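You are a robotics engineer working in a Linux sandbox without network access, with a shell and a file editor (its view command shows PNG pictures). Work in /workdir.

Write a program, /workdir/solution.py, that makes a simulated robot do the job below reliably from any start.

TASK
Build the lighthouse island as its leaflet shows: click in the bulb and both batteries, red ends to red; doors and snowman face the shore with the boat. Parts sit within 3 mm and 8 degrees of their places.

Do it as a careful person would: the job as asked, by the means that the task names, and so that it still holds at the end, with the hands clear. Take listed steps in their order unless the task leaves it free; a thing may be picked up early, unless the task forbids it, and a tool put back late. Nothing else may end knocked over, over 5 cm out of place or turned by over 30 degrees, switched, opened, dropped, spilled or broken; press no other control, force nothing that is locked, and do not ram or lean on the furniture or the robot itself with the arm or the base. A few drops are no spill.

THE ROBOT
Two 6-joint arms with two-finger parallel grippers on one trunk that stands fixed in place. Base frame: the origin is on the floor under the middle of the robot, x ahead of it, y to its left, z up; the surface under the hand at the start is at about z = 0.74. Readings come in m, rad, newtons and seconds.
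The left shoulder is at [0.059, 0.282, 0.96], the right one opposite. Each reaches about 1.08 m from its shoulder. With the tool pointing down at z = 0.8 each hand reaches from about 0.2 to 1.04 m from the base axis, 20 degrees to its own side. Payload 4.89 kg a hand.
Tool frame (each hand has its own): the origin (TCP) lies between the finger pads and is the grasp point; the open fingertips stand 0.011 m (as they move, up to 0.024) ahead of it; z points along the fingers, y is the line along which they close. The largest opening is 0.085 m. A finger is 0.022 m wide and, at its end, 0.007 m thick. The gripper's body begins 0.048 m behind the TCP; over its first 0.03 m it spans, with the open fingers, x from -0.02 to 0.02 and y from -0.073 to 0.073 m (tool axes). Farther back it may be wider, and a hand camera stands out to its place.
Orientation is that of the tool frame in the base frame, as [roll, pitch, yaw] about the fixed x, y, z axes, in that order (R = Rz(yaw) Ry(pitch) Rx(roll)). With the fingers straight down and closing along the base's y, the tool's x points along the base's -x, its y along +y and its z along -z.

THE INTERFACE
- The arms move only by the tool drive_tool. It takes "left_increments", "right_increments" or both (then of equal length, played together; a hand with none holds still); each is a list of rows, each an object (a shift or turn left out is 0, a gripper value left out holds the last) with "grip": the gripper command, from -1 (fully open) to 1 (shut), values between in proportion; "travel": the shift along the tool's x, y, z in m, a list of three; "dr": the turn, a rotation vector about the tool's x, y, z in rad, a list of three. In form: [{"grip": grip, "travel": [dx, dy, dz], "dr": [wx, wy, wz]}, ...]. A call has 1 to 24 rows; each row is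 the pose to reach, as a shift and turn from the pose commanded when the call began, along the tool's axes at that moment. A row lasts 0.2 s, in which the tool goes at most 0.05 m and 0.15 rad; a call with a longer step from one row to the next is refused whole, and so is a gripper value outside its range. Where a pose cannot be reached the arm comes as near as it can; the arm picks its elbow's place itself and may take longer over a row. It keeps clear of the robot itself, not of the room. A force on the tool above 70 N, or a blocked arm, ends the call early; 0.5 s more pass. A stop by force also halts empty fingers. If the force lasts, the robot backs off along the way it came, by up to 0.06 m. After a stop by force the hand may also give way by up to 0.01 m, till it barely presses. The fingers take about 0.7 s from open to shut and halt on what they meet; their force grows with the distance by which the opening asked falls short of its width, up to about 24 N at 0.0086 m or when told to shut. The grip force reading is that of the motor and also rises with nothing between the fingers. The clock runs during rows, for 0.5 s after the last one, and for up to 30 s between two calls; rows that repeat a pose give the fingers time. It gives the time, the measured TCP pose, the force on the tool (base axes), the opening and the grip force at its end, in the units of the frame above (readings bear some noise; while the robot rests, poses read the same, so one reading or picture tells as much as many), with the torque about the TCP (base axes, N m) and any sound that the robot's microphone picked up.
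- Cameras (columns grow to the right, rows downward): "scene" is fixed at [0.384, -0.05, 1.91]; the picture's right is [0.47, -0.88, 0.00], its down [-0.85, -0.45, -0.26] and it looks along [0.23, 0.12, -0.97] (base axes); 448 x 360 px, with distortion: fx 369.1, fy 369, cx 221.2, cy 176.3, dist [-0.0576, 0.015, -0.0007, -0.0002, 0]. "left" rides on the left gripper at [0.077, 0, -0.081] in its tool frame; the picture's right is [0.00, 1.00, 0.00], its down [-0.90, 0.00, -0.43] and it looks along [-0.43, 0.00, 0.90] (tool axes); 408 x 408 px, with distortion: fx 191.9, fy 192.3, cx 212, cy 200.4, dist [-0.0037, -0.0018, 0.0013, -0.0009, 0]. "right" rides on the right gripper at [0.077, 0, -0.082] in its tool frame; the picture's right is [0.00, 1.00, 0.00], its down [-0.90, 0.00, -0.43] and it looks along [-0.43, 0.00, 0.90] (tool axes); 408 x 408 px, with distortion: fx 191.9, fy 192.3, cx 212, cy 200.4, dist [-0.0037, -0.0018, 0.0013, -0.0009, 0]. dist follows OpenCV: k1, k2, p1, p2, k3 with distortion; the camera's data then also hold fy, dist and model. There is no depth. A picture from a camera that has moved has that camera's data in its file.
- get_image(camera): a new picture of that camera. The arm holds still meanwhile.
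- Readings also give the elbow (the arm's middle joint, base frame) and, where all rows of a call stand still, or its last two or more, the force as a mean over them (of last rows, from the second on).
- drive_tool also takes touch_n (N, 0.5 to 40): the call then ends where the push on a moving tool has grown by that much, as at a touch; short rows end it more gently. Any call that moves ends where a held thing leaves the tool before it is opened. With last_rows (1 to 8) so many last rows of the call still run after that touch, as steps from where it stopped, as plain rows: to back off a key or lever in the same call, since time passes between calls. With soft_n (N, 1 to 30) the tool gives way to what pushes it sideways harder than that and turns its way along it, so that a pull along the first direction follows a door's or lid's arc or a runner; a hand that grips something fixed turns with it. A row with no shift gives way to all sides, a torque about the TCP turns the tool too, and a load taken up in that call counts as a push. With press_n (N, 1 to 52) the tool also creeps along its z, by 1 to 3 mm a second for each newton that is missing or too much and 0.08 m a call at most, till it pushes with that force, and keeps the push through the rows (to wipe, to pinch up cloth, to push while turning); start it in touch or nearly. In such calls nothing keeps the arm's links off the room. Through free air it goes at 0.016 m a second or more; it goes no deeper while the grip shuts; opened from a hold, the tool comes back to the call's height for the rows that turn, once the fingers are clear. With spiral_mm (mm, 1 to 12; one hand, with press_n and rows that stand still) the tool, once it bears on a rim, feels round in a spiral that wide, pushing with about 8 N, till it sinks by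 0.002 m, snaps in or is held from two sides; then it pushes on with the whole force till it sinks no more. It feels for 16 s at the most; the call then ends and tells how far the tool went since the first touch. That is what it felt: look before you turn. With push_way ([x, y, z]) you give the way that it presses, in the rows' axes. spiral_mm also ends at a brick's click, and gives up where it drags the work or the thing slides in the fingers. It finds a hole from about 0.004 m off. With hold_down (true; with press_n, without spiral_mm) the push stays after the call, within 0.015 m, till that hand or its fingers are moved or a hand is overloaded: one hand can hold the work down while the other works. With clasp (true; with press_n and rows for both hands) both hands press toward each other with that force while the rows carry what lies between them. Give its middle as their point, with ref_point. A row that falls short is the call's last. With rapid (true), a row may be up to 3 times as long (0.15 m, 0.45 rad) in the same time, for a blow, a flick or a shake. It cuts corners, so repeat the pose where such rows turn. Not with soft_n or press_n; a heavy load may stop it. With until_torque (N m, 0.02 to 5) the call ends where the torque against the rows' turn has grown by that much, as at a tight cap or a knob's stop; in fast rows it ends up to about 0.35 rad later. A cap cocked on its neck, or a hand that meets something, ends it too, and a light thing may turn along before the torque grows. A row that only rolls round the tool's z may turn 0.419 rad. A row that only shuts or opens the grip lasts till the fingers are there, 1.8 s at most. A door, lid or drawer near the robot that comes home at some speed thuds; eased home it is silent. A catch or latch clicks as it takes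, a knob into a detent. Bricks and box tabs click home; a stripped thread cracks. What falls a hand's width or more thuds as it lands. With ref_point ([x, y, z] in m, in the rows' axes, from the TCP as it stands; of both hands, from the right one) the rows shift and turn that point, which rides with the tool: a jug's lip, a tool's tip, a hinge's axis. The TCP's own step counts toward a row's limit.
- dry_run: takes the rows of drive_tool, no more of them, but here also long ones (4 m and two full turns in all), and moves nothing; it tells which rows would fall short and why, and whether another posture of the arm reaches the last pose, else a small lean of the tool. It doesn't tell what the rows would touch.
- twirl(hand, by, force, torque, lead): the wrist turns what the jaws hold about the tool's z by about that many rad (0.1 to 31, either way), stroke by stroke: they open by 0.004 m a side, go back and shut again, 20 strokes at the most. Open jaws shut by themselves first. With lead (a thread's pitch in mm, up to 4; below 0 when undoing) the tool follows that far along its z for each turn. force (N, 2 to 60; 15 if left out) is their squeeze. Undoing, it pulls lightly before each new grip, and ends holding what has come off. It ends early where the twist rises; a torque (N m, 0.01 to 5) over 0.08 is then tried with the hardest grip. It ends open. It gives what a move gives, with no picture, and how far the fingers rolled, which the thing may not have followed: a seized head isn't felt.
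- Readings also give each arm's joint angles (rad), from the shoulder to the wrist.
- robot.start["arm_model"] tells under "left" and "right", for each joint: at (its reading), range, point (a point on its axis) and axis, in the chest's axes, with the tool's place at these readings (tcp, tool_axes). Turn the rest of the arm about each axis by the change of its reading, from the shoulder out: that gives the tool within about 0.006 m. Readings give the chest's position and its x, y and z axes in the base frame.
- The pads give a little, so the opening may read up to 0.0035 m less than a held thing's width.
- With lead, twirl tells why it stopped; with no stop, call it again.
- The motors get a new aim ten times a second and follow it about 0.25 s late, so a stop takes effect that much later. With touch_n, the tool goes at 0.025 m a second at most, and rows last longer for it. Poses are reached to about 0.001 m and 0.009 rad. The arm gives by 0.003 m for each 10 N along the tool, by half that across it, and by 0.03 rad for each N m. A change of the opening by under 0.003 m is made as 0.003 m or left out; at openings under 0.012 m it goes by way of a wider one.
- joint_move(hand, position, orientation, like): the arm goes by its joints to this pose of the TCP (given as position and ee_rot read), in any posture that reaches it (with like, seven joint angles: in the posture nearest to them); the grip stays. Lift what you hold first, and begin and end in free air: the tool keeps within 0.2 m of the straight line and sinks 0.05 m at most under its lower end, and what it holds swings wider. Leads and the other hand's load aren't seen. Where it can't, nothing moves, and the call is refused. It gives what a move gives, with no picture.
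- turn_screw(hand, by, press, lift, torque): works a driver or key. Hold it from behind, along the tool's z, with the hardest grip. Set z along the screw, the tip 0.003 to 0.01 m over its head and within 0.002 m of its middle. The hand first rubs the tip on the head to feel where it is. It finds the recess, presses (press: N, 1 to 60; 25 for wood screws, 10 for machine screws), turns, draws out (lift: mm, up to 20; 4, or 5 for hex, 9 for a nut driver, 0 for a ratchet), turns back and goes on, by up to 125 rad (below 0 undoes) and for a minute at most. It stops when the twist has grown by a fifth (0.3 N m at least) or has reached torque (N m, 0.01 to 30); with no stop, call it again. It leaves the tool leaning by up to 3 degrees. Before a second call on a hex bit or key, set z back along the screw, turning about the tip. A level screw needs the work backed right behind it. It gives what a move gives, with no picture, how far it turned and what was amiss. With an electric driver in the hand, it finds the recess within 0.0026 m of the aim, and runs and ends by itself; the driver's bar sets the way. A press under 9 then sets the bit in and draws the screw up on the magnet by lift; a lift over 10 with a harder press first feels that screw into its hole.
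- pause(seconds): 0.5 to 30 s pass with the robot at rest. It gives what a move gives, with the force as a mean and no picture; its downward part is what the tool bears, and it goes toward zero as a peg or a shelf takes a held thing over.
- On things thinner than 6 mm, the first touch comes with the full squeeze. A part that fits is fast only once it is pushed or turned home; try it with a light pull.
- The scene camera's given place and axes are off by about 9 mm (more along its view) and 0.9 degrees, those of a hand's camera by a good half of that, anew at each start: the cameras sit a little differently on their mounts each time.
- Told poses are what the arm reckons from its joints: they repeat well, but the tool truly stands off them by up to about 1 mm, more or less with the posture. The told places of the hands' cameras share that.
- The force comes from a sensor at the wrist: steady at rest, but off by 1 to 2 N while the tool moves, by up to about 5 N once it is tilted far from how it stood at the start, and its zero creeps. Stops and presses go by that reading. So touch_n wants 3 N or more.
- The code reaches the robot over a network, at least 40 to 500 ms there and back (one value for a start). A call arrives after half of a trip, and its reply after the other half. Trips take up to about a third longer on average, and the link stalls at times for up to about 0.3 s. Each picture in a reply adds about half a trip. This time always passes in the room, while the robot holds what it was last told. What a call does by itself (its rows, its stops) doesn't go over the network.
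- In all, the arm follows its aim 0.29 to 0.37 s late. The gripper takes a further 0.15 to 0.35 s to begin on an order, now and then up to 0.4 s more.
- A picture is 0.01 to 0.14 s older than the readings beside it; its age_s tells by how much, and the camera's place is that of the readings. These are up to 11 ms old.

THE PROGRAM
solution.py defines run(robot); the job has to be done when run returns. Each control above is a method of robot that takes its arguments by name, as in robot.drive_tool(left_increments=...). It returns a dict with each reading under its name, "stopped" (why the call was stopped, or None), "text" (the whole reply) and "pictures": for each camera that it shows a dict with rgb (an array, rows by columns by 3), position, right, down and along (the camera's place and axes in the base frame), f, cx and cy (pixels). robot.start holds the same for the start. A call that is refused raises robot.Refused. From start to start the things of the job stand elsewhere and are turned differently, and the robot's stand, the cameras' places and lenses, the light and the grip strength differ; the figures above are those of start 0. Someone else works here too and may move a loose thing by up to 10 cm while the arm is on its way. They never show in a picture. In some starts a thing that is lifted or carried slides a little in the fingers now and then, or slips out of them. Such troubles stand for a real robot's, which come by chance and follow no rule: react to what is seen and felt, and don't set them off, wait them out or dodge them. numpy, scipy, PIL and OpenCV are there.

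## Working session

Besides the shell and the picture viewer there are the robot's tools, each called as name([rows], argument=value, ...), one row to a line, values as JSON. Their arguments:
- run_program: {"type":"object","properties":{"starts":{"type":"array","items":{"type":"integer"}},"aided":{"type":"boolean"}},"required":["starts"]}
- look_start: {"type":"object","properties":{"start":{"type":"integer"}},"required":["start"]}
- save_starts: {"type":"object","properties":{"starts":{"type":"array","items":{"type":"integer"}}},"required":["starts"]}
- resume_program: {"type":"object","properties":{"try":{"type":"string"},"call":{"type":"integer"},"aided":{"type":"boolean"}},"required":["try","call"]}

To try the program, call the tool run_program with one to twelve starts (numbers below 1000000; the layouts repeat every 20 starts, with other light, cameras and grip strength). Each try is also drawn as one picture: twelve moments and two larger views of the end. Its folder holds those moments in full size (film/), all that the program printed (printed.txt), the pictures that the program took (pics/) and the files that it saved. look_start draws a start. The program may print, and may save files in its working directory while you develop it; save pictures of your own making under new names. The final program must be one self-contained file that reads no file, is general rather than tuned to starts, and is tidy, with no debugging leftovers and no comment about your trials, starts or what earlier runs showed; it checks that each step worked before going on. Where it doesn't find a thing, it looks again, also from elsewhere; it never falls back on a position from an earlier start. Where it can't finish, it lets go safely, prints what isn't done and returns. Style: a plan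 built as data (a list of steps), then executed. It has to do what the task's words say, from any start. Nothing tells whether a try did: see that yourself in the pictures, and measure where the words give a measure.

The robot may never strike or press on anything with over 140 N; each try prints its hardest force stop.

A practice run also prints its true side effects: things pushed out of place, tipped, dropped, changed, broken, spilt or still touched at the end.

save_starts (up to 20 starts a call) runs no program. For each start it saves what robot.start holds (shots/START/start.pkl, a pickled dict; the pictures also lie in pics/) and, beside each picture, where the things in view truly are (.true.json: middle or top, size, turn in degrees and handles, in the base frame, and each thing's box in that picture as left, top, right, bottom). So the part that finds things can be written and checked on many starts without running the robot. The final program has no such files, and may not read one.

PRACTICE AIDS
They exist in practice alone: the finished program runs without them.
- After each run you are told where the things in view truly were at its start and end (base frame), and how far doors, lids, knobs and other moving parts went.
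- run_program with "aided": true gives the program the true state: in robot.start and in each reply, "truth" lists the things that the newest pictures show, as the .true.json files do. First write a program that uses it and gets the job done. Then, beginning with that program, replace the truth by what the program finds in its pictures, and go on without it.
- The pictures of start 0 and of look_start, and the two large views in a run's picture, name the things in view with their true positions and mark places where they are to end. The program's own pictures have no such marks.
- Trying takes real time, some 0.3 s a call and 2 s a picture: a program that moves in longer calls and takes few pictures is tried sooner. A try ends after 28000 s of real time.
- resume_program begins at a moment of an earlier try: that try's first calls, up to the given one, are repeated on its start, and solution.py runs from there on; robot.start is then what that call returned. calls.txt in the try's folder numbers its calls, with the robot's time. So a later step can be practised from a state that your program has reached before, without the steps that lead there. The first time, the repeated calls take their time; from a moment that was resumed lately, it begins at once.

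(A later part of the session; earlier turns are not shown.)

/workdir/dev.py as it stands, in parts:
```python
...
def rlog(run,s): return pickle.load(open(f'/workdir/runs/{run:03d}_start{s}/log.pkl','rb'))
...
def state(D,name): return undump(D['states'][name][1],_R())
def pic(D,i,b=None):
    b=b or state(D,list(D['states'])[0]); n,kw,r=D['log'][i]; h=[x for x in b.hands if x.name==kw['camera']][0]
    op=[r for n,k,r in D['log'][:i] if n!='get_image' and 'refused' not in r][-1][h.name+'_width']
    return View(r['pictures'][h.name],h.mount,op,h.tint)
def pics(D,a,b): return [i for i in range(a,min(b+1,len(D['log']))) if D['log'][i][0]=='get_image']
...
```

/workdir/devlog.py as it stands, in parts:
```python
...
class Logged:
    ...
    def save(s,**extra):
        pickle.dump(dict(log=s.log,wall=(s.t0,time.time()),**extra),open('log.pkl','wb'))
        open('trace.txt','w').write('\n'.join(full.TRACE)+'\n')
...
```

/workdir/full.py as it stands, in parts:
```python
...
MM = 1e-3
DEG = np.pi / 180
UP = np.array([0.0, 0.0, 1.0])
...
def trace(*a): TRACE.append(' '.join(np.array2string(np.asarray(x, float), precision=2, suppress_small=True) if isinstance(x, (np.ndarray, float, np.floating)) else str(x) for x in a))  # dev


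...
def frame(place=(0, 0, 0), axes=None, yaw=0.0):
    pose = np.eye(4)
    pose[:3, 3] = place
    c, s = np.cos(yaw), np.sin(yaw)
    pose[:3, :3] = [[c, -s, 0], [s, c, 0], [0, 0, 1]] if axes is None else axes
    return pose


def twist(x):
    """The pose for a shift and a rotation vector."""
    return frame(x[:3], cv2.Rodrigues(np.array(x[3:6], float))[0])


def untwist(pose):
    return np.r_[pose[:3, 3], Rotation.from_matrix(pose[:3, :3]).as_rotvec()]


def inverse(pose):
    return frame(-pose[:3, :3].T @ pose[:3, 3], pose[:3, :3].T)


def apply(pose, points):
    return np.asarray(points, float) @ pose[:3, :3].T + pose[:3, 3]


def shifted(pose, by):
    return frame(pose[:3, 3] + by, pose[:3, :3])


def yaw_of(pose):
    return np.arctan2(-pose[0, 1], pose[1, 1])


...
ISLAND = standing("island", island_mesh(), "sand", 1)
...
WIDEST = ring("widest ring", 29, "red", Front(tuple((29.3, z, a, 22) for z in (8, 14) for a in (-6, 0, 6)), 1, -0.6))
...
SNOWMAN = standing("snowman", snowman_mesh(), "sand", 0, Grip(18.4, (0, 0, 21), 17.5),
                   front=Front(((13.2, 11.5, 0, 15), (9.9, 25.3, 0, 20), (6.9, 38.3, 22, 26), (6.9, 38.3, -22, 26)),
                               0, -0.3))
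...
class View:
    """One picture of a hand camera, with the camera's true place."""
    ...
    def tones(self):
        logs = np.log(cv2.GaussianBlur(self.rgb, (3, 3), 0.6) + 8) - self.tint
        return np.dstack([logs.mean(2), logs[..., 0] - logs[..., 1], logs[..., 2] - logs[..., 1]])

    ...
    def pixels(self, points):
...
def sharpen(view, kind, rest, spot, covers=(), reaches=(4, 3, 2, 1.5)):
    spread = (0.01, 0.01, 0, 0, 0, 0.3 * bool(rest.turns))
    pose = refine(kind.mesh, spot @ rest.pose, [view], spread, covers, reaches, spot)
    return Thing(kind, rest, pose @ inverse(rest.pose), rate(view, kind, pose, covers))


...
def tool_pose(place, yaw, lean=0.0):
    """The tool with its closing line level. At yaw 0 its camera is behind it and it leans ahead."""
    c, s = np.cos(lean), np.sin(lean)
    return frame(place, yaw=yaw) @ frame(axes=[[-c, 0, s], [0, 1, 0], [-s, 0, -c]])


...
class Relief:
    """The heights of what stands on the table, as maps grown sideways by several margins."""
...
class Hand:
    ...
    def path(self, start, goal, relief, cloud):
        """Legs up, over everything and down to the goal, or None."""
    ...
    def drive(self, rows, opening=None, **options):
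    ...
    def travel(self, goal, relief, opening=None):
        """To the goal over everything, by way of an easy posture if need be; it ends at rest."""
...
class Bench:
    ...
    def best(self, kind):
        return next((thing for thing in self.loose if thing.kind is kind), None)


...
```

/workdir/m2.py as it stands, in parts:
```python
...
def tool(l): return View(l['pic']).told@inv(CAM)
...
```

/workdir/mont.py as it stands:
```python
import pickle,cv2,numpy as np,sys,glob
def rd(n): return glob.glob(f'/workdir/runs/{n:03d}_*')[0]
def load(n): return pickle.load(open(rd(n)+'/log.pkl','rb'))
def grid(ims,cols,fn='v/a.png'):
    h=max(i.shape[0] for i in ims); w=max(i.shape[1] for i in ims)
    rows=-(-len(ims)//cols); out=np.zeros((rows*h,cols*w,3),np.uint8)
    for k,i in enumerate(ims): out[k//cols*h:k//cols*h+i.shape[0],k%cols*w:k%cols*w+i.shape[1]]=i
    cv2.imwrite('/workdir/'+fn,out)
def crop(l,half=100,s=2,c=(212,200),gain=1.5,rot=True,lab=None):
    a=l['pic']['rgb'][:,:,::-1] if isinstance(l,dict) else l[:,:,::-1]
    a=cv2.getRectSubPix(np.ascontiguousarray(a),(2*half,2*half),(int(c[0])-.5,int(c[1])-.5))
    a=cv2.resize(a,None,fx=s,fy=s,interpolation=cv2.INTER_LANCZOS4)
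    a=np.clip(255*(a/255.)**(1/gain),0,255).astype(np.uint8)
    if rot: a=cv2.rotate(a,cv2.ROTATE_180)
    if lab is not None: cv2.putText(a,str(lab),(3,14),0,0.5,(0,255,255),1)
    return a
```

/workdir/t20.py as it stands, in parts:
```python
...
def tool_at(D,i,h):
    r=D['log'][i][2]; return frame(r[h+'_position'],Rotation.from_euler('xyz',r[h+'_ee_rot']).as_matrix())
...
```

View /workdir/v/a.png

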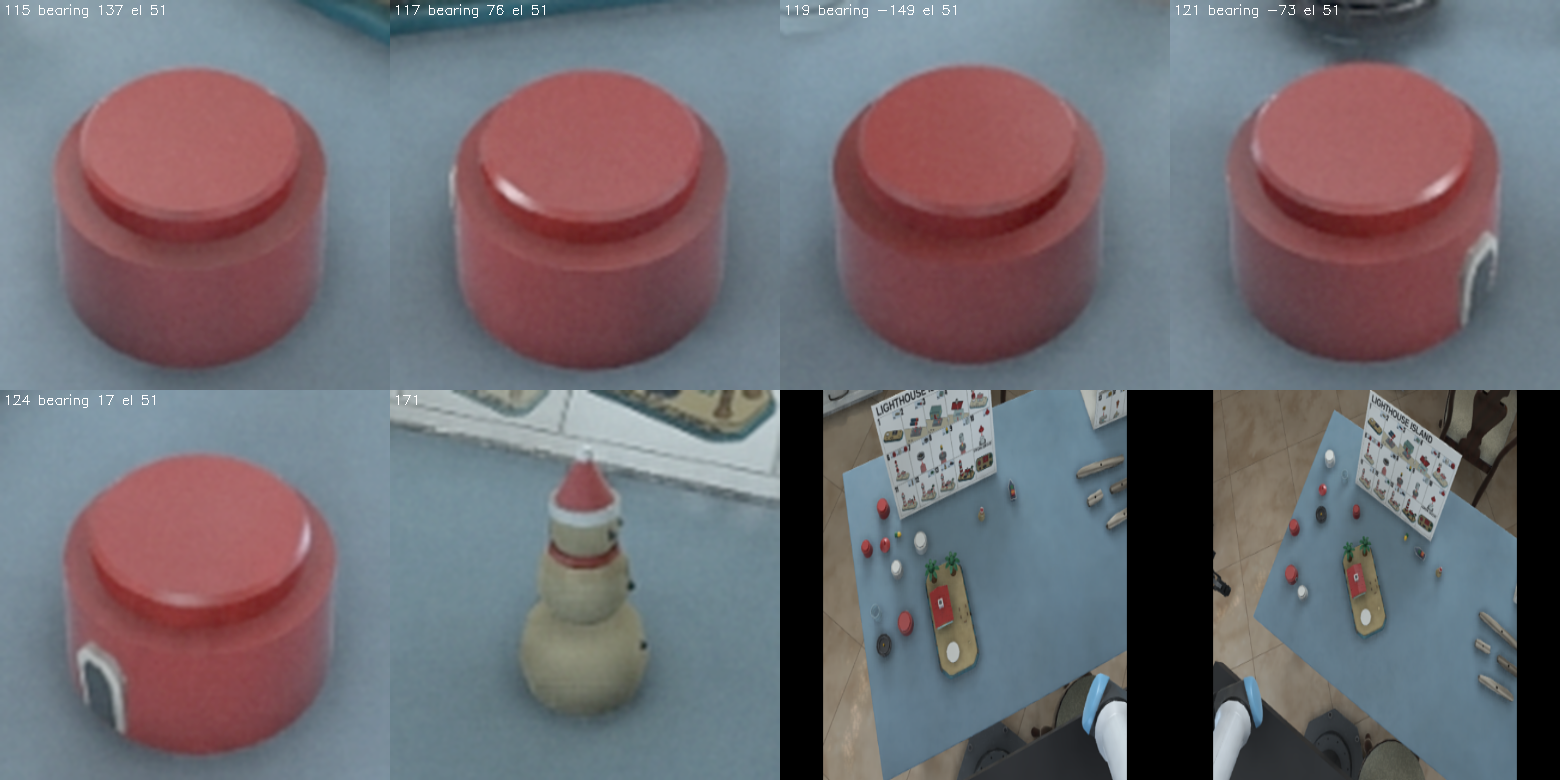

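```bash
cd /workdir && python - <<'P'
from t20 import *
import collections
E=collections.defaultdict(list)
for s in (0,1,2):
    D=rlog(12,s); L=D['log']; tool={h:tool_at(D,0,h) for h in('left','right')}; src={}
    for i,(n,kw,r) in enumerate(L[1:],1):
        if n=='get_image':
            h=kw['camera']; v=View(r['pictures'][h],np.eye(4),.08,np.zeros(3))
            E['pic-read'].append((inverse(tool[h])@v.tool)[:3,3]*1e3); 
            if src.get(h) is not None: E['pic-cmd'].append((v.tool-src[h])[:3,3]*1e3)
            tool[h]=v.tool; continue
        k=[k for k in kw if 'increments' in k][0]; h=k.split('_')[0]; row=kw[k][-1]
        cmd=tool[h]@twist(np.r_[row['travel'],row['dr']]); t=tool_at(D,i,h); src[h]=cmd
        if 'press_n' not in kw:
            prev='afterpic' if L[i-1][0]=='get_image' else 'afterdrive'
            kind=('touch' if 'touch_n' in kw else 'still' if np.linalg.norm(row['travel'])<1e-4 else 'move')
            E[kind+' '+prev].append(np.r_[(t-cmd)[:3,3]*1e3*(1,1,not r['stopped']),(inverse(cmd)@t)[:3,3]*1e3*(1,1,not r['stopped']),untwist(inverse(cmd)@t)[3:]/DEG])
        tool[h]=t
for k,e in E.items():
    e=np.array(e); print(k,len(e),np.median(e,0).round(2),(1.48*np.median(abs(e-np.median(e,0)),0)).round(2))
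P
```

```text
move afterdrive 101 [-0.08  0.01  0.08  0.05  0.09 -0.03 -0.02  0.   -0.01] [0.54 0.43 0.57 0.41 0.48 0.52 0.17 0.17 0.17]
pic-read 198 [0.31 0.   0.09] [0.38 0.43 0.34]
pic-cmd 198 [-0.12 -0.09  0.03] [0.54 0.57 0.56]
move afterpic 154 [ 0.3   0.23  0.15 -0.22  0.09 -0.11 -0.02 -0.02  0.03] [0.64 0.62 0.56 0.73 0.8  0.55 0.17 0.19 0.18]
touch afterpic 33 [ 0.47  0.23  0.16 -0.28 -0.11 -0.12  0.03  0.03  0.07] [0.4  0.43 0.37 0.55 0.62 0.33 0.19 0.22 0.2 ]
still afterdrive 61 [0. 0. 0. 0. 0. 0. 0. 0. 0.] [0.   0.   0.15 0.07 0.09 0.14 0.   0.   0.  ]
touch afterdrive 39 [ 0.37  0.    0.   -0.17 -0.14  0.    0.02 -0.    0.  ] [0.32 0.34 0.   0.54 0.44 0.   0.17 0.17 0.19]
still afterpic 11 [ 0.43  0.14  0.04 -0.25 -0.34 -0.04  0.02 -0.06  0.03] [0.34 0.49 0.22 0.25 0.33 0.22 0.03 0.08 0.06]
```

```bash
cd /workdir && python - <<'P'
from t20 import *
import collections
E=collections.defaultdict(list)
for s in (0,1,2):
    D=rlog(12,s); L=D['log']
    T=lambda i:View(L[i][2]['pictures'][L[i][1]['camera']],np.eye(4),.08,np.zeros(3)).tool
    def inc(i):
        kw=L[i][1]; k=[k for k in kw if 'increments' in k][0]; row=kw[k][-1]; return k.split('_')[0],twist(np.r_[row['travel'],row['dr']])
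    for h in ('left','right'):
        d=[(inverse(tool_at(D,i-1,h))@T(i)) for i in pics(D,1,1000) if L[i][1]['camera']==h]
        d=np.array([untwist(x)/([MM]*3+[DEG]*3) for x in d]); print(s,h,'pic-read',d.mean(0).round(2),d.std(0).round(2),len(d))
    P=pics(D,1,1000)
    for a,b in zip(P,P[1:]):
        h=L[a][1]['camera']
        if L[b][1]['camera']!=h or any(inc(i)[0]!=h or L[i][2]['stopped'] or 'press_n' in L[i][1] for i in range(a+1,b)): continue
        t=T(a); 
        for i in range(a+1,b): t=t@inc(i)[1]
        E['pic chain %d'%(b-a-1)].append(np.r_[(T(b)-t)[:3,3]/MM,untwist(inverse(t)@T(b))[3:]/DEG])
        t=tool_at(D,b-2 if b-a>2 else a-1,h)@inc(b-1)[1]
        E['read last %d'%(b-a-1)].append(np.r_[(T(b)-t)[:3,3]/MM,untwist(inverse(t)@T(b))[3:]/DEG])
        if b-a==2: E['read-read'].append(np.r_[(tool_at(D,b-1,h)-t)[:3,3]/MM,untwist(inverse(t)@tool_at(D,b-1,h))[3:]/DEG])
for k,e in sorted(E.items()):
    e=np.array(e); print(k,len(e),np.median(e,0).round(2),(1.48*np.median(abs(e-np.median(e,0)),0)).round(2))
P
```

```text
0 left pic-read [ 0.41 -0.13 -0.19 -0.02  0.05  0.01] [0.31 0.34 0.21 0.05 0.05 0.03] 22
0 right pic-read [-0.02 -0.18  0.21 -0.03  0.01  0.02] [0.27 0.28 0.21 0.06 0.07 0.04] 30
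1 left pic-read [-0.13 -0.04 -0.22 -0.01 -0.02 -0.04] [0.58 0.38 0.24 0.04 0.03 0.03] 30
1 right pic-read [-0.1  -0.04  0.33  0.01 -0.03 -0.01] [0.38 0.47 0.14 0.04 0.04 0.05] 27
2 left pic-read [ 0.42  0.23 -0.15 -0.02  0.02 -0.06] [0.3  0.47 0.18 0.05 0.04 0.04] 32
2 right pic-read [ 0.35  0.05  0.34 -0.03  0.   -0.06] [0.29 0.31 0.21 0.04 0.06 0.05] 57
pic chain 1 103 [ 0.05  0.01  0.06 -0.04 -0.02  0.02] [0.45 0.55 0.59 0.17 0.16 0.17]
pic chain 2 9 [-0.01  0.3   0.11  0.1  -0.01  0.05] [0.79 0.61 0.54 0.2  0.13 0.18]
pic chain 3 31 [ 0.08 -0.1  -0.26 -0.03  0.   -0.07] [0.55 0.78 0.86 0.14 0.17 0.19]
pic chain 4 6 [ 0.03  0.03  0.04 -0.02 -0.03 -0.04] [0.81 0.52 0.86 0.02 0.11 0.13]
read last 1 103 [-0.27 -0.15 -0.04 -0.03 -0.03 -0.02] [0.54 0.56 0.52 0.17 0.16 0.15]
read last 2 9 [-0.17  0.04  0.06  0.11  0.02 -0.01] [0.3  0.6  0.64 0.21 0.21 0.16]
read last 3 31 [-0.27 -0.26  0.06 -0.06 -0.05 -0.06] [0.62 0.5  0.35 0.11 0.24 0.2 ]
read last 4 6 [-0.12 -0.42  0.   -0.08  0.01 -0.03] [0.71 0.45 0.26 0.29 0.22 0.19]
read-read 103 [-0.03  0.02  0.05 -0.03 -0.05  0.01] [0.42 0.54 0.51 0.17 0.17 0.14]
```

```bash
cd /workdir && cp solution.py dev_main.py && cat > solution.py <<'P'
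import sys; sys.path.insert(0,'/workdir')
from full import *
from devlog import *
def run(robot):
    robot=Logged(robot)
    h=Hand(robot,'right'); R=Relief([(ISLAND.mesh,frame((0.6,0,0.8)))])
    def go(tag,t,n=1,**o):
        a=h.tool.copy()
        h.drive([frame(a[:3,3]+(t-a)[:3,3]*(k+1)/n,t[:3,:3]) for k in range(n)],**o)
        trace(tag,(t-a)[:3,3]/MM,'err',(h.tool-t)[:3,3]/MM,untwist(inverse(t)@h.tool)[3:]/DEG)
    for x,y,yaw in ((.6,-.1,0),(.5,-.2,1.5),(.7,-.15,-1)):
        T=tool_pose((x,y,.95),yaw); h.travel(T,R); trace('travel',(h.tool-T)[:3,3]/MM)
        for k in range(1,5): go('down',shifted(T,-k*.006*UP),2)
        for k in range(5,8): go('touch',shifted(T,-k*.006*UP),4,touch_n=6)
        T=shifted(T,-7*.006*UP)
        for k in range(4): go('same',T)
        for d in ((1.5,0,0),(0,1.5,0),(-1.5,0,0),(0,-1.5,0)):
            go('hop',shifted(T,np.array(d)*MM+.004*UP),2); go('  dn',shifted(T,np.array(d)*MM),3,touch_n=6)
    robot.save()
P
```

```text
(no output)
```

run_program(starts=[3])

```text
start 3: the program ran to its end; ended at 93 s after 60 calls; force stops 0; side effects: none; picture: runs/013_start3/film.png
truly, at the start (base frame, m): island base middle [0.675, 0.01, 0.761], turned -90.0 degrees; widest tower ring middle [0.781, 0.391, 0.756], turned 85.0 degrees; wide tower ring middle [0.678, 0.319, 0.756], turned 15.0 degrees; medium tower ring middle [0.392, 0.296, 0.756], turned -147.0 degrees; narrow tower ring middle [0.409, 0.114, 0.756], turned -148.0 degrees; narrowest tower ring middle [0.924, 0.321, 0.756], turned -163.0 degrees; lighthouse gallery middle [0.811, 0.256, 0.75], turned 153.0 degrees; lantern pane middle [0.538, 0.101, 0.758], turned -170.0 degrees; lantern dome middle [0.67, 0.236, 0.757], turned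 166.0 degrees; keeper cottage middle [0.853, -0.387, 0.759], turned 53.0 degrees; cottage roof middle [0.715, -0.393, 0.762], turned -113.0 degrees; palm trunk middle [0.538, -0.129, 0.776], turned -103.0 degrees; palm crown middle [0.905, -0.272, 0.754], turned -115.0 degrees; palm trunk middle [0.496, -0.035, 0.776], turned 133.0 degrees; palm crown middle [0.736, -0.28, 0.754], turned -57.0 degrees; little rowboat middle [0.812, -0.116, 0.753], turned 89.0 degrees
truly, at the end (base frame, m): island base middle [0.675, 0.01, 0.761], turned -90.0 degrees; widest tower ring middle [0.781, 0.391, 0.756], turned 85.0 degrees; wide tower ring middle [0.678, 0.319, 0.756], turned 15.0 degrees; medium tower ring middle [0.392, 0.296, 0.756], turned -147.0 degrees; narrow tower ring middle [0.409, 0.114, 0.756], turned -148.0 degrees; narrowest tower ring middle [0.924, 0.321, 0.756], turned -163.0 degrees; lighthouse gallery middle [0.811, 0.256, 0.75], turned 153.0 degrees; lantern pane middle [0.538, 0.101, 0.758], turned -170.0 degrees; lantern dome middle [0.67, 0.236, 0.757], turned 166.0 degrees; keeper cottage middle [0.853, -0.387, 0.759], turned 53.0 degrees; cottage roof middle [0.715, -0.393, 0.762], turned -113.0 degrees; palm trunk middle [0.538, -0.129, 0.776], turned -103.0 degrees; palm crown middle [0.905, -0.272, 0.754], turned -115.0 degrees; palm trunk middle [0.496, -0.035, 0.776], turned 133.0 degrees; palm crown middle [0.736, -0.28, 0.754], turned -57.0 degrees; little rowboat middle [0.812, -0.116, 0.753], turned 89.0 degrees
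```

```bash
cd /workdir && cat runs/013_start3/trace.txt
```

```text
travel [-0.5  0.7 -0.3]
down [ 0.5 -0.7 -5.7] err [ 1.  -0.3  0.6] [-0.03 -0.11 -0.09]
down [-1.   0.3 -6.6] err [-0.3  0.3  0.1] [-0.03 -0.11 -0.09]
down [ 0.3 -0.3 -6.1] err [-0.2  0.1  0.1] [0.2  0.4  0.38]
down [ 0.2 -0.1 -6.1] err [ 0.  -0.5 -0.4] [-0.38  0.11 -0.09]
touch [ 0.   0.5 -5.6] err [ 0.1 -0.3  0.2] [-0.03 -0.11 -0.09]
touch [-0.1  0.3 -6.2] err [-0.2  0.5  0.3] [-0.03 -0.11 -0.09]
touch [ 0.2 -0.5 -6.3] err [-0.2 -0.3 -0.3] [-0.03 -0.11 -0.09]
same [0.2 0.3 0.3] err [ 0.3 -0.1  0. ] [0.21 0.23 0.32]
same [-0.3  0.1 -0. ] err [-0.1 -0.3 -0.1] [-0.03 -0.23 -0.09]
same [0.1 0.3 0.1] err [-0.3  0.6  0. ] [-0.03 -0.11 -0.09]
same [ 0.3 -0.6 -0. ] err [1.2 0.2 0. ] [ 0.21  0.34 -0.09]
hop [ 0.3 -0.2  4. ] err [-0.6  0.1  0.3] [-0.03 -0.11  0.38]
  dn [ 0.6 -0.1 -4.3] err [-0.3 -0.7 -0.1] [-0.03 -0.11 -0.09]
hop [-1.2  2.2  4.1] err [ 0.3  0.  -0.5] [-0.03 -0.11 -0.09]
  dn [-0.3  0.  -3.5] err [0.1 0.9 0. ] [ 0.21  0.29 -0.09]
hop [-1.6 -2.4  4. ] err [-0.4 -0.4  0.2] [-0.49  0.11 -0.09]
  dn [ 0.4  0.4 -4.2] err [ 0.5 -0.1  0.3] [-0.03 -0.11 -0.09]
hop [ 1.  -1.4  3.7] err [ 0.1 -0.6 -0.4] [-0.03 -0.11  0.43]
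  dn [-0.1  0.6 -3.6] err [-0.2  0.8  0.2] [ 0.21  0.29 -0.09]
travel [-0.3 -0.6  0.1]
down [ 0.3  0.6 -6.1] err [-0.4  0.6 -0.4] [0.09 0.   0.25]
down [ 0.4 -0.6 -5.6] err [ 0.2 -0.4  0.1] [0.09 0.   0.25]
down [-0.2  0.4 -6.1] err [ 0.4 -0.5 -0.3] [-0.32  0.29 -0.26]
down [-0.4  0.5 -5.7] err [0.2 0.4 0.4] [ 0.21 -0.   -0.26]
touch [-0.2 -0.4 -6.4] err [-0.1  0.4 -0.4] [-0.09 -0.4   0.25]
touch [ 0.1 -0.4 -5.6] err [ 0.  -0.6  0.6] [0.09 0.   0.25]
touch [ 0.   0.6 -6.6] err [-0.5  0.7 -0.4] [-0.32  0.17 -0.26]
same [ 0.5 -0.7  0.4] err [ 0.1 -0.5 -0.3] [ 0.21 -0.   -0.26]
same [-0.1  0.5  0.3] err [-0.1 -0.6  0.7] [0.21 0.   0.25]
same [ 0.1  0.6 -0.7] err [-0.4  0.4 -0.2] [0.21 0.   0.25]
same [ 0.4 -0.4  0.2] err [ 0.4  0.8 -0.2] [-0.26  0.29 -0.26]
hop [ 1.1 -0.8  4.2] err [-0.2 -0.9 -0.2] [-0.09 -0.4   0.25]
  dn [ 0.2  0.9 -3.8] err [0.3 0.7 0.4] [ 0.09 -0.   -0.26]
hop [-1.8  0.8  3.6] err [ 0.3 -0.1 -0.3] [-0.21  0.23  0.14]
  dn [-0.3  0.1 -3.7] err [-0.4 -0.7 -0.3] [0.21 0.   0.14]
hop [-1.1 -0.8  4.3] err [0.2 0.5 0.8] [-0.09  0.23 -0.38]
  dn [-0.2 -0.5 -4.8] err [0.2 0.2 0. ] [ 0.09 -0.52  0.14]
hop [ 1.3 -1.7  4. ] err [-0.6 -0.4 -0.6] [-0.21  0.23  0.14]
  dn [ 0.6  0.4 -3.4] err [0.1 0.1 0.3] [ 0.32 -0.   -0.32]
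travel [ 0.4 -0.4 -0.9]
down [-0.4  0.4 -5.1] err [ 0.4 -0.6 -0.2] [ 0.09  0.17 -0.2 ]
down [-0.4  0.6 -5.8] err [-0.2  0.3  0.3] [-0.09 -0.17  0.21]
down [ 0.2 -0.3 -6.3] err [-0.2  0.3  0.2] [-0.09 -0.17  0.21]
down [ 0.2 -0.3 -6.2] err [-0.3  0.4 -0.1] [-0.21  0.29 -0.31]
touch [ 0.3 -0.4 -5.9] err [ 0.5 -0.6 -0.5] [ 0.43 -0.12 -0.31]
touch [-0.5  0.6 -5.5] err [0.4 0.2 0.4] [-0.09 -0.23  0.21]
touch [-0.4 -0.2 -6.4] err [-0.7  0.2  0.2] [-0.21  0.29  0.21]
same [ 0.7 -0.2 -0.2] err [ 0.5 -0.3  0. ] [ 0.32 -0.12 -0.31]
same [-0.5  0.3 -0. ] err [-0.8  0.2  0.3] [-0.32 -0.12  0.32]
same [ 0.8 -0.2 -0.3] err [ 0.5 -0.3 -0.7] [ 0.21  0.4  -0.2 ]
same [-0.5  0.3  0.7] err [ 0.2 -0.2  0.4] [-0.21 -0.17 -0.2 ]
hop [1.3 0.2 3.6] err [-0.2  0.1 -0.8] [ 0.26 -0.11  0.32]
  dn [ 0.2 -0.1 -3.2] err [-0.2  0.2  0.4] [-0.21 -0.06 -0.2 ]
hop [-1.3  1.3  3.6] err [0.3 0.3 0.6] [ 0.32 -0.11  0.26]
  dn [-0.3 -0.3 -4.6] err [-0.1 -0.7 -0.4] [-0.32  0.4  -0.19]
hop [-1.4 -0.8  4.4] err [-0.3 -0.1  0. ] [-0.21 -0.11 -0.2 ]
  dn [ 0.3  0.1 -4. ] err [0.2 0.2 0.3] [0.32 0.   0.32]
hop [ 1.3 -1.7  3.7] err [ 0.2  0.2 -0.5] [-0.09 -0.06 -0.08]
  dn [-0.2 -0.2 -3.5] err [-0.7  0.2  0.4] [-0.09 -0.06 -0.08]
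```

```bash
cd /workdir && python - <<'P'
from t20 import *
D=rlog(13,3); L=D['log']; cmd=tool_at(D,0,'right'); q0=None
for i in range(1,42):
    row=L[i][1]['right_increments'][-1]; cmd=cmd@twist(np.r_[row['travel'],row['dr']]); t=tool_at(D,i,'right')
    q=np.array(L[i][2]['right_joint angles'])
    print(i,((t-cmd)[:3,3]/MM).round(1),(untwist(inverse(cmd)@t)[3:]/DEG).round(2),'dr',(np.array(row['dr'])/DEG).round(2),None if q0 is None else ((q-q0)*1e3).round(0)); q0=q
P
```

```text
1 [-0.5  0.7 -0.3] [ 0.09 -0.11 -0.09] dr [-0.09  0.11  0.09] None
2 [0.5 0.4 0.3] [ 0.06 -0.23 -0.18] dr [-0.09  0.11  0.09] [-2.  7.  0.  5. 12.  0. -3.]
3 [0.2 0.7 0.4] [ 0.02 -0.34 -0.27] dr [0.03 0.11 0.09] [ 2.  5.  0. 13. 16.  0.  1.]
4 [0.1 0.8 0.5] [0.23 0.06 0.1 ] dr [0.03 0.11 0.09] [ 0. 11.  0. -2.  2.  0.  9.]
5 [0.1 0.3 0.1] [-0.15  0.17  0.01] dr [-0.2  -0.4  -0.38] [ -5.   1.   0.  17.  27. -11. -14.]
6 [ 0.2 -0.   0.3] [-0.18  0.06 -0.08] dr [ 0.38 -0.11  0.09] [ 3.  7.  0.  7. 13. 11.  4.]
7 [-0.1  0.5  0.6] [-0.22 -0.06 -0.17] dr [0.03 0.11 0.09] [ 2.  7.  0.  6. 15.  0.  1.]
8 [-0.2  0.2  0.3] [-0.25 -0.17 -0.26] dr [0.03 0.11 0.09] [-2.  7.  0.  8. 14.  0. -1.]
9 [0.1 0.1 0.3] [-0.05  0.06  0.06] dr [0.03 0.11 0.09] [  0.   4.   0.  -7. -10.   0.   8.]
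10 [-0.  -0.2  0.2] [-0.08 -0.17 -0.03] dr [-0.21 -0.23 -0.32] [ 0. -4.  0.  9. 12. -2. -8.]
11 [-0.3  0.4  0.2] [-0.11 -0.28 -0.13] dr [0.03 0.23 0.09] [ 2.  0.  0. -2. -2.  2.  1.]
12 [0.9 0.6 0.2] [ 0.09  0.06 -0.22] dr [0.03 0.11 0.09] [ -2.   6.   0. -10. -14.   0.   0.]
13 [0.3 0.7 0.5] [ 0.06 -0.06  0.16] dr [-0.21 -0.34  0.09] [ 0. -9.  0.  3.  4. -2.  9.]
14 [-0.   0.   0.4] [ 0.02 -0.17  0.07] dr [ 0.03  0.11 -0.38] [  0.   5.   0.   6.   9.   0. -10.]
15 [ 0.3  0.  -0.1] [-0.01 -0.28 -0.02] dr [0.03 0.11 0.09] [ 4. -3.  0. -6. -7.  2.  3.]
16 [ 0.4  0.9 -0.1] [ 0.2   0.   -0.11] dr [0.03 0.11 0.09] [ 2.  8.  0. -5. -6.  0.  2.]
17 [-0.   0.5  0.1] [-0.3   0.12 -0.2 ] dr [-0.21 -0.29  0.09] [ -7. -15.   0.  14.   6. -11.  -7.]
18 [0.5 0.5 0.4] [-0.33  0.   -0.3 ] dr [ 0.49 -0.11  0.09] [3. 7. 0. 0. 8. 9. 3.]
19 [ 0.6 -0.2 -0. ] [-0.37 -0.11  0.14] dr [0.03 0.11 0.09] [-3. -6.  0. -2. -7.  0.  6.]
20 [0.4 0.7 0.2] [-0.16  0.17  0.05] dr [ 0.03  0.11 -0.43] [ 1.  9.  0. -5. -5.  2. -7.]
21 [0.1 0.  0.3] [ 0.02 -0.15 -0.22] dr [  0.05  -0.38 -85.85] [ -132.  -352.     0.   340.    -3.     0. -1636.]
22 [-0.3  0.6 -0.1] [ 0.11 -0.15  0.04] dr [-0.21  0.    0.26] [ 3. 10.  0.  7. 17.  0. 11.]
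23 [-0.1  0.3  0. ] [ 0.2  -0.15  0.29] dr [-0.09 -0.   -0.25] [-3.  7.  0.  9. 16.  0. -2.]
24 [ 0.4 -0.2 -0.3] [-0.12  0.14  0.03] dr [-0.09 -0.   -0.25] [ 1. 12.  0.  2.  5.  1. -7.]
25 [0.6 0.2 0.1] [ 0.09  0.14 -0.24] dr [ 0.32 -0.29  0.26] [ 0.  5.  0. 14. 28. -1.  0.]
26 [ 0.5  0.5 -0.3] [ 0.   -0.26  0.01] dr [-0.21  0.    0.26] [-3.  9.  0.  9. 16. -9.  5.]
27 [ 0.5 -0.   0.3] [ 0.09 -0.26  0.27] dr [ 0.09  0.4  -0.25] [ 2.  7.  0.  8. 17.  9.  2.]
28 [-0.   0.7 -0.1] [-0.23 -0.09  0.  ] dr [-0.09 -0.   -0.25] [ 3. 16.  0.  2.  9.  1. -5.]
29 [ 0.1  0.2 -0.4] [-0.02 -0.09 -0.26] dr [ 0.32 -0.17  0.26] [-3. -5.  0.  7. 12. -3. -4.]
30 [-0.  -0.4  0.3] [ 0.18 -0.09 -0.01] dr [-0.21  0.    0.26] [ 0. -2.  0.  0. -3.  2.  9.]
31 [-0.4 -0.   0.1] [ 0.39 -0.08  0.25] dr [-0.21 -0.   -0.25] [3. 2. 0. 0. 3. 0. 2.]
32 [-0.   0.8 -0.1] [ 0.13  0.2  -0.01] dr [-0.21 -0.   -0.25] [  0.   7.   0.  -9. -12.   1.  -7.]
33 [-0.2 -0.1 -0.3] [ 0.04 -0.2   0.24] dr [ 0.26 -0.29  0.26] [ -8. -11.   0.   2.  -2. -10.   0.]
34 [0.1 0.6 0.1] [ 0.13 -0.2  -0.03] dr [ 0.09  0.4  -0.25] [ 6.  7.  0.  0. 11.  9. -2.]
35 [ 0.4  0.5 -0.2] [-0.08  0.03  0.11] dr [-0.09  0.    0.26] [  4.  -3.   0.  -7. -20.   1.  10.]
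36 [-0.  -0.2 -0.5] [0.13 0.03 0.25] dr [ 0.21 -0.23 -0.14] [-2.  0.  0. 14. 25. -3. -1.]
37 [0.1 0.3 0.3] [ 0.04  0.26 -0.13] dr [-0.21 -0.   -0.14] [  0.  -7.   0.  -9. -25.   2.  -9.]
38 [0.4 0.5 0.3] [ 0.13 -0.26  0.01] dr [ 0.09 -0.23  0.38] [ -5.   3.   0.  12.  23. -11.   4.]
39 [-0.3  0.1 -0.3] [-0.08 -0.03  0.15] dr [-0.09  0.52 -0.14] [  0.  -2.   0.  -8. -19.  11.   0.]
40 [-0.2  0.2  0. ] [ 0.25 -0.03 -0.17] dr [ 0.21 -0.23 -0.14] [ 0.  4.  0.  7. 21. -2. -9.]
41 [-0.1  0.4  0. ] [-0.01  0.05  0.15] dr [ -0.13   0.4  143.56] [  17.  398.    0. -677. -288.   -4. 2529.]
```

```bash
cd /workdir && python - <<'P'
from t20 import *
D=rlog(12,2); L=D['log']
for i in pics(D,49,140)[:22]:
    h=L[i][1]['camera']; p=L[i][2]['pictures'][h]; v=View(p,np.eye(4),.08,np.zeros(3)); t=tool_at(D,i-1,h)
    row=L[i-1][1][h+'_increments']
    nxt=L[i+1][1].get(h+'_increments')
    print(i,h[0],np.array(p['position']).tolist(),p.get('age_s'),(untwist(inverse(t)@v.tool)/([MM]*3+[DEG]*3)).round(2),'world',((v.tool-t)[:3,3]/MM).round(2),'yaw %.0f'%(yaw_of(t)/DEG),len(row))
print(p.keys(),L[i][2].keys(),p['right'])
for h in('left','right'): print(untwist(inverse(tool_at(D,0,h))@View(L[0][2]['pictures'][h],np.eye(4),.08,np.zeros(3)).tool)/([MM]*3+[DEG]*3))
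P
```

```text
50 r [0.7702, -0.1527, 0.8485] 0.029 [ 0.4   0.65  0.14 -0.05 -0.12 -0.03] world [-0.61 -0.41 -0.27] yaw 97 18
52 r [0.7886, -0.1243, 0.8484] 0.036 [ 0.64  0.28  0.41 -0.05 -0.04 -0.09] world [-0.33 -0.43 -0.6 ] yaw 84 5
56 r [0.6362, -0.1638, 0.8947] 0.04 [ 0.54  0.68  0.44 -0.01  0.02 -0.02] world [-0.65 -0.4  -0.61] yaw 94 9
61 r [0.6354, -0.1653, 0.9418] 0.047 [ 0.1   0.59  0.17 -0.02  0.11 -0.05] world [-0.58 -0.14 -0.17] yaw 94 7
69 r [0.6314, -0.1285, 0.9427] 0.037 [ 0.35  0.34  0.25 -0.   -0.04 -0.03] world [-0.34 -0.35 -0.25] yaw 90 5
71 r [0.5976, -0.363, 0.8612] 0.023 [ 0.63  0.41  0.   -0.14  0.13 -0.09] world [-0.6  -0.31 -0.32] yaw 64 8
73 r [0.5716, -0.2403, 0.8958] 0.042 [ 0.21 -0.21  0.62 -0.05  0.01 -0.12] world [-0.29 -0.09 -0.62] yaw -26 14
77 r [0.6451, -0.0869, 0.9037] 0.047 [-0.52 -0.21  0.54  0.04 -0.05 -0.17] world [-0.17 -0.53 -0.54] yaw -86 13
82 r [0.6463, -0.046, 0.9474] 0.04 [-0.24 -0.26  0.36 -0.02 -0.04 -0.12] world [-0.26 -0.24 -0.36] yaw -90 6
84 r [0.6521, -0.3978, 0.9107] 0.034 [-0.39 -0.25  0.08  0.   -0.09 -0.05] world [-0.35 -0.31 -0.08] yaw -106 11
88 r [0.6467, -0.0871, 0.9342] 0.023 [ 0.4  -0.23  0.53 -0.07  0.02 -0.05] world [-0.38 -0.26 -0.53] yaw 4 19
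93 r [0.605, -0.089, 0.9815] 0.048 [ 0.38 -0.69  0.38 -0.05 -0.01 -0.09] world [-0.38 -0.69 -0.38] yaw 0 6
95 r [0.332, -0.0869, 0.8609] 0.032 [ 0.32 -0.26  0.14 -0.03  0.11 -0.03] world [-0.13 -0.3  -0.28] yaw 15 9
97 r [0.4004, -0.1572, 0.8606] 0.04 [ 0.65  0.24  0.07 -0.08 -0.06 -0.03] world [-0.36 -0.45 -0.39] yaw 75 11
99 r [0.4939, -0.1321, 0.8601] 0.017 [ 0.01  0.62  0.36 -0.   -0.02 -0.05] world [-0.56 -0.32 -0.32] yaw 135 11
101 r [0.5191, -0.0367, 0.8604] 0.029 [-0.    0.3   0.61 -0.   -0.03 -0.03] world [-0.22 -0.37 -0.53] yaw -165 11
104 r [0.3762, 0.0208, 0.8599] 0.032 [ 0.39 -0.47  0.58 -0.08  0.07 -0.14] world [-0.43 -0.2  -0.7 ] yaw -60 11
106 r [0.3516, -0.0846, 0.8931] 0.038 [ 0.26 -0.02  0.15 -0.05 -0.   -0.05] world [-0.25 -0.09 -0.15] yaw 16 14
110 r [0.6141, -0.0079, 0.9002] 0.032 [ 0.58  0.53  0.64 -0.02 -0.09 -0.08] world [-0.73 -0.28 -0.65] yaw 64 11
115 r [0.6087, -0.0164, 0.9447] 0.038 [ 0.49  0.16  0.2  -0.01 -0.07 -0.  ] world [-0.39 -0.34 -0.2 ] yaw 60 6
117 r [0.6341, 0.0703, 0.8939] 0.018 [ 0.66  0.03  0.09 -0.05 -0.08 -0.15] world [-0.36 -0.55 -0.09] yaw 60 6
121 r [0.6089, -0.0039, 0.9256] 0.047 [ 0.26  0.2   0.21  0.   -0.   -0.1 ] world [-0.32 -0.07 -0.21] yaw 49 7
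dict_keys(['position', 'right', 'down', 'along', 'f', 'cx', 'cy', 'fy', 'dist', 'model', 'age_s', 'rgb']) dict_keys(['stopped', 'text', 'taken', 'pictures']) [-0.756  0.654 -0.004]
[ 0.755  0.455  0.152  0.018  0.039 -0.076]
[ 0.244 -0.486  0.342 -0.06   0.031 -0.08 ]
```

```bash
cd /workdir && python - <<'P'
from dev import *
def unwrap(v,pose,prof,zs,tone):
    eye=apply(inverse(pose),v.eye); a0=np.arctan2(eye[0],-eye[1]); A=a0+np.arange(-85,86,1)*DEG
    r=np.interp(zs,*prof)
    pts=apply(pose,np.stack([r[:,None]*np.sin(A),-r[:,None]*np.cos(A),zs[:,None]+0*A],-1)*MM)
    px=v.pixels(pts).astype(np.float32)
    rgb=cv2.remap(v.rgb,px,None,cv2.INTER_CUBIC); t=cv2.remap(v.tones[...,tone].astype(np.float32),px,None,cv2.INTER_LINEAR)
    g=np.clip((t+(0 if tone else 1))*255/1.2,0,255)
    return cv2.resize(np.vstack([np.clip(rgb[::-1,:,::-1],0,255),np.dstack([g[::-1]]*3)]).astype(np.uint8),(390,390),interpolation=cv2.INTER_NEAREST),t
ims=[]
for s,ids,k in ((1,(117,121,124),WIDEST),(2,(104,),WIDEST),(1,(171,),SNOWMAN),(2,(263,265,267),SNOWMAN)):
    D=rlog(12,s); th=state(D,'widest ring').bench.best(k)
    for i in ids:
        v=pic(D,i); t=sharpen(v,k,th.rest,th.spot)
        if k is WIDEST: im,T=unwrap(v,t.pose,([0,26],[29,26.7]),np.arange(0,26,.5),1); print(i,T[16:24].mean(0)[::5].round(2))
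        else: im,T=unwrap(v,t.pose,([0,6.7,14.8,18.9,23.3,27.1,30.4,34.1,36.7,43.7],[12,14,12.1,6.9,9.7,9.5,8.6,5.7,6.8,6.9]),np.arange(0,44,.5),0)
        ims.append(im)
grid(ims,4)
P
```

```text
117 [0.36 0.32 0.35 0.4  0.49 0.59 0.69 0.76 0.81 0.87 0.87 0.9  0.91 0.91 0.88 0.87 0.86 0.82 0.82 0.8  0.76 0.69 0.65 0.61 0.57 0.58 0.57 0.55 0.48 0.38 0.29
 0.23 0.19 0.19 0.22]
121 [0.2  0.18 0.19 0.21 0.26 0.31 0.38 0.42 0.5  0.56 0.57 0.62 0.65 0.7  0.73 0.79 0.84 0.86 0.86 0.88 0.9  0.9  0.92 0.87 0.76 0.28 0.13 0.06 0.06 0.11 0.13
 0.18 0.26 0.28 0.32]
124 [ 0.25  0.22  0.23  0.29  0.36  0.32  0.2   0.08 -0.    0.03  0.12  0.44  0.96  0.99  1.    1.    1.    1.01  1.    1.02  0.99  0.98  0.94  0.88  0.8   0.73
  0.67  0.58  0.46  0.36  0.27  0.2   0.17  0.16  0.17]
104 [ 0.25  0.23  0.24  0.28  0.32  0.41  0.52  0.6   0.67  0.71  0.76  0.79  0.82  0.8   0.82  0.82  0.83  0.81  0.74  0.14 -0.01 -0.02  0.01  0.24  0.64  0.64
  0.59  0.52  0.45  0.36  0.29  0.23  0.19  0.2   0.22]
```

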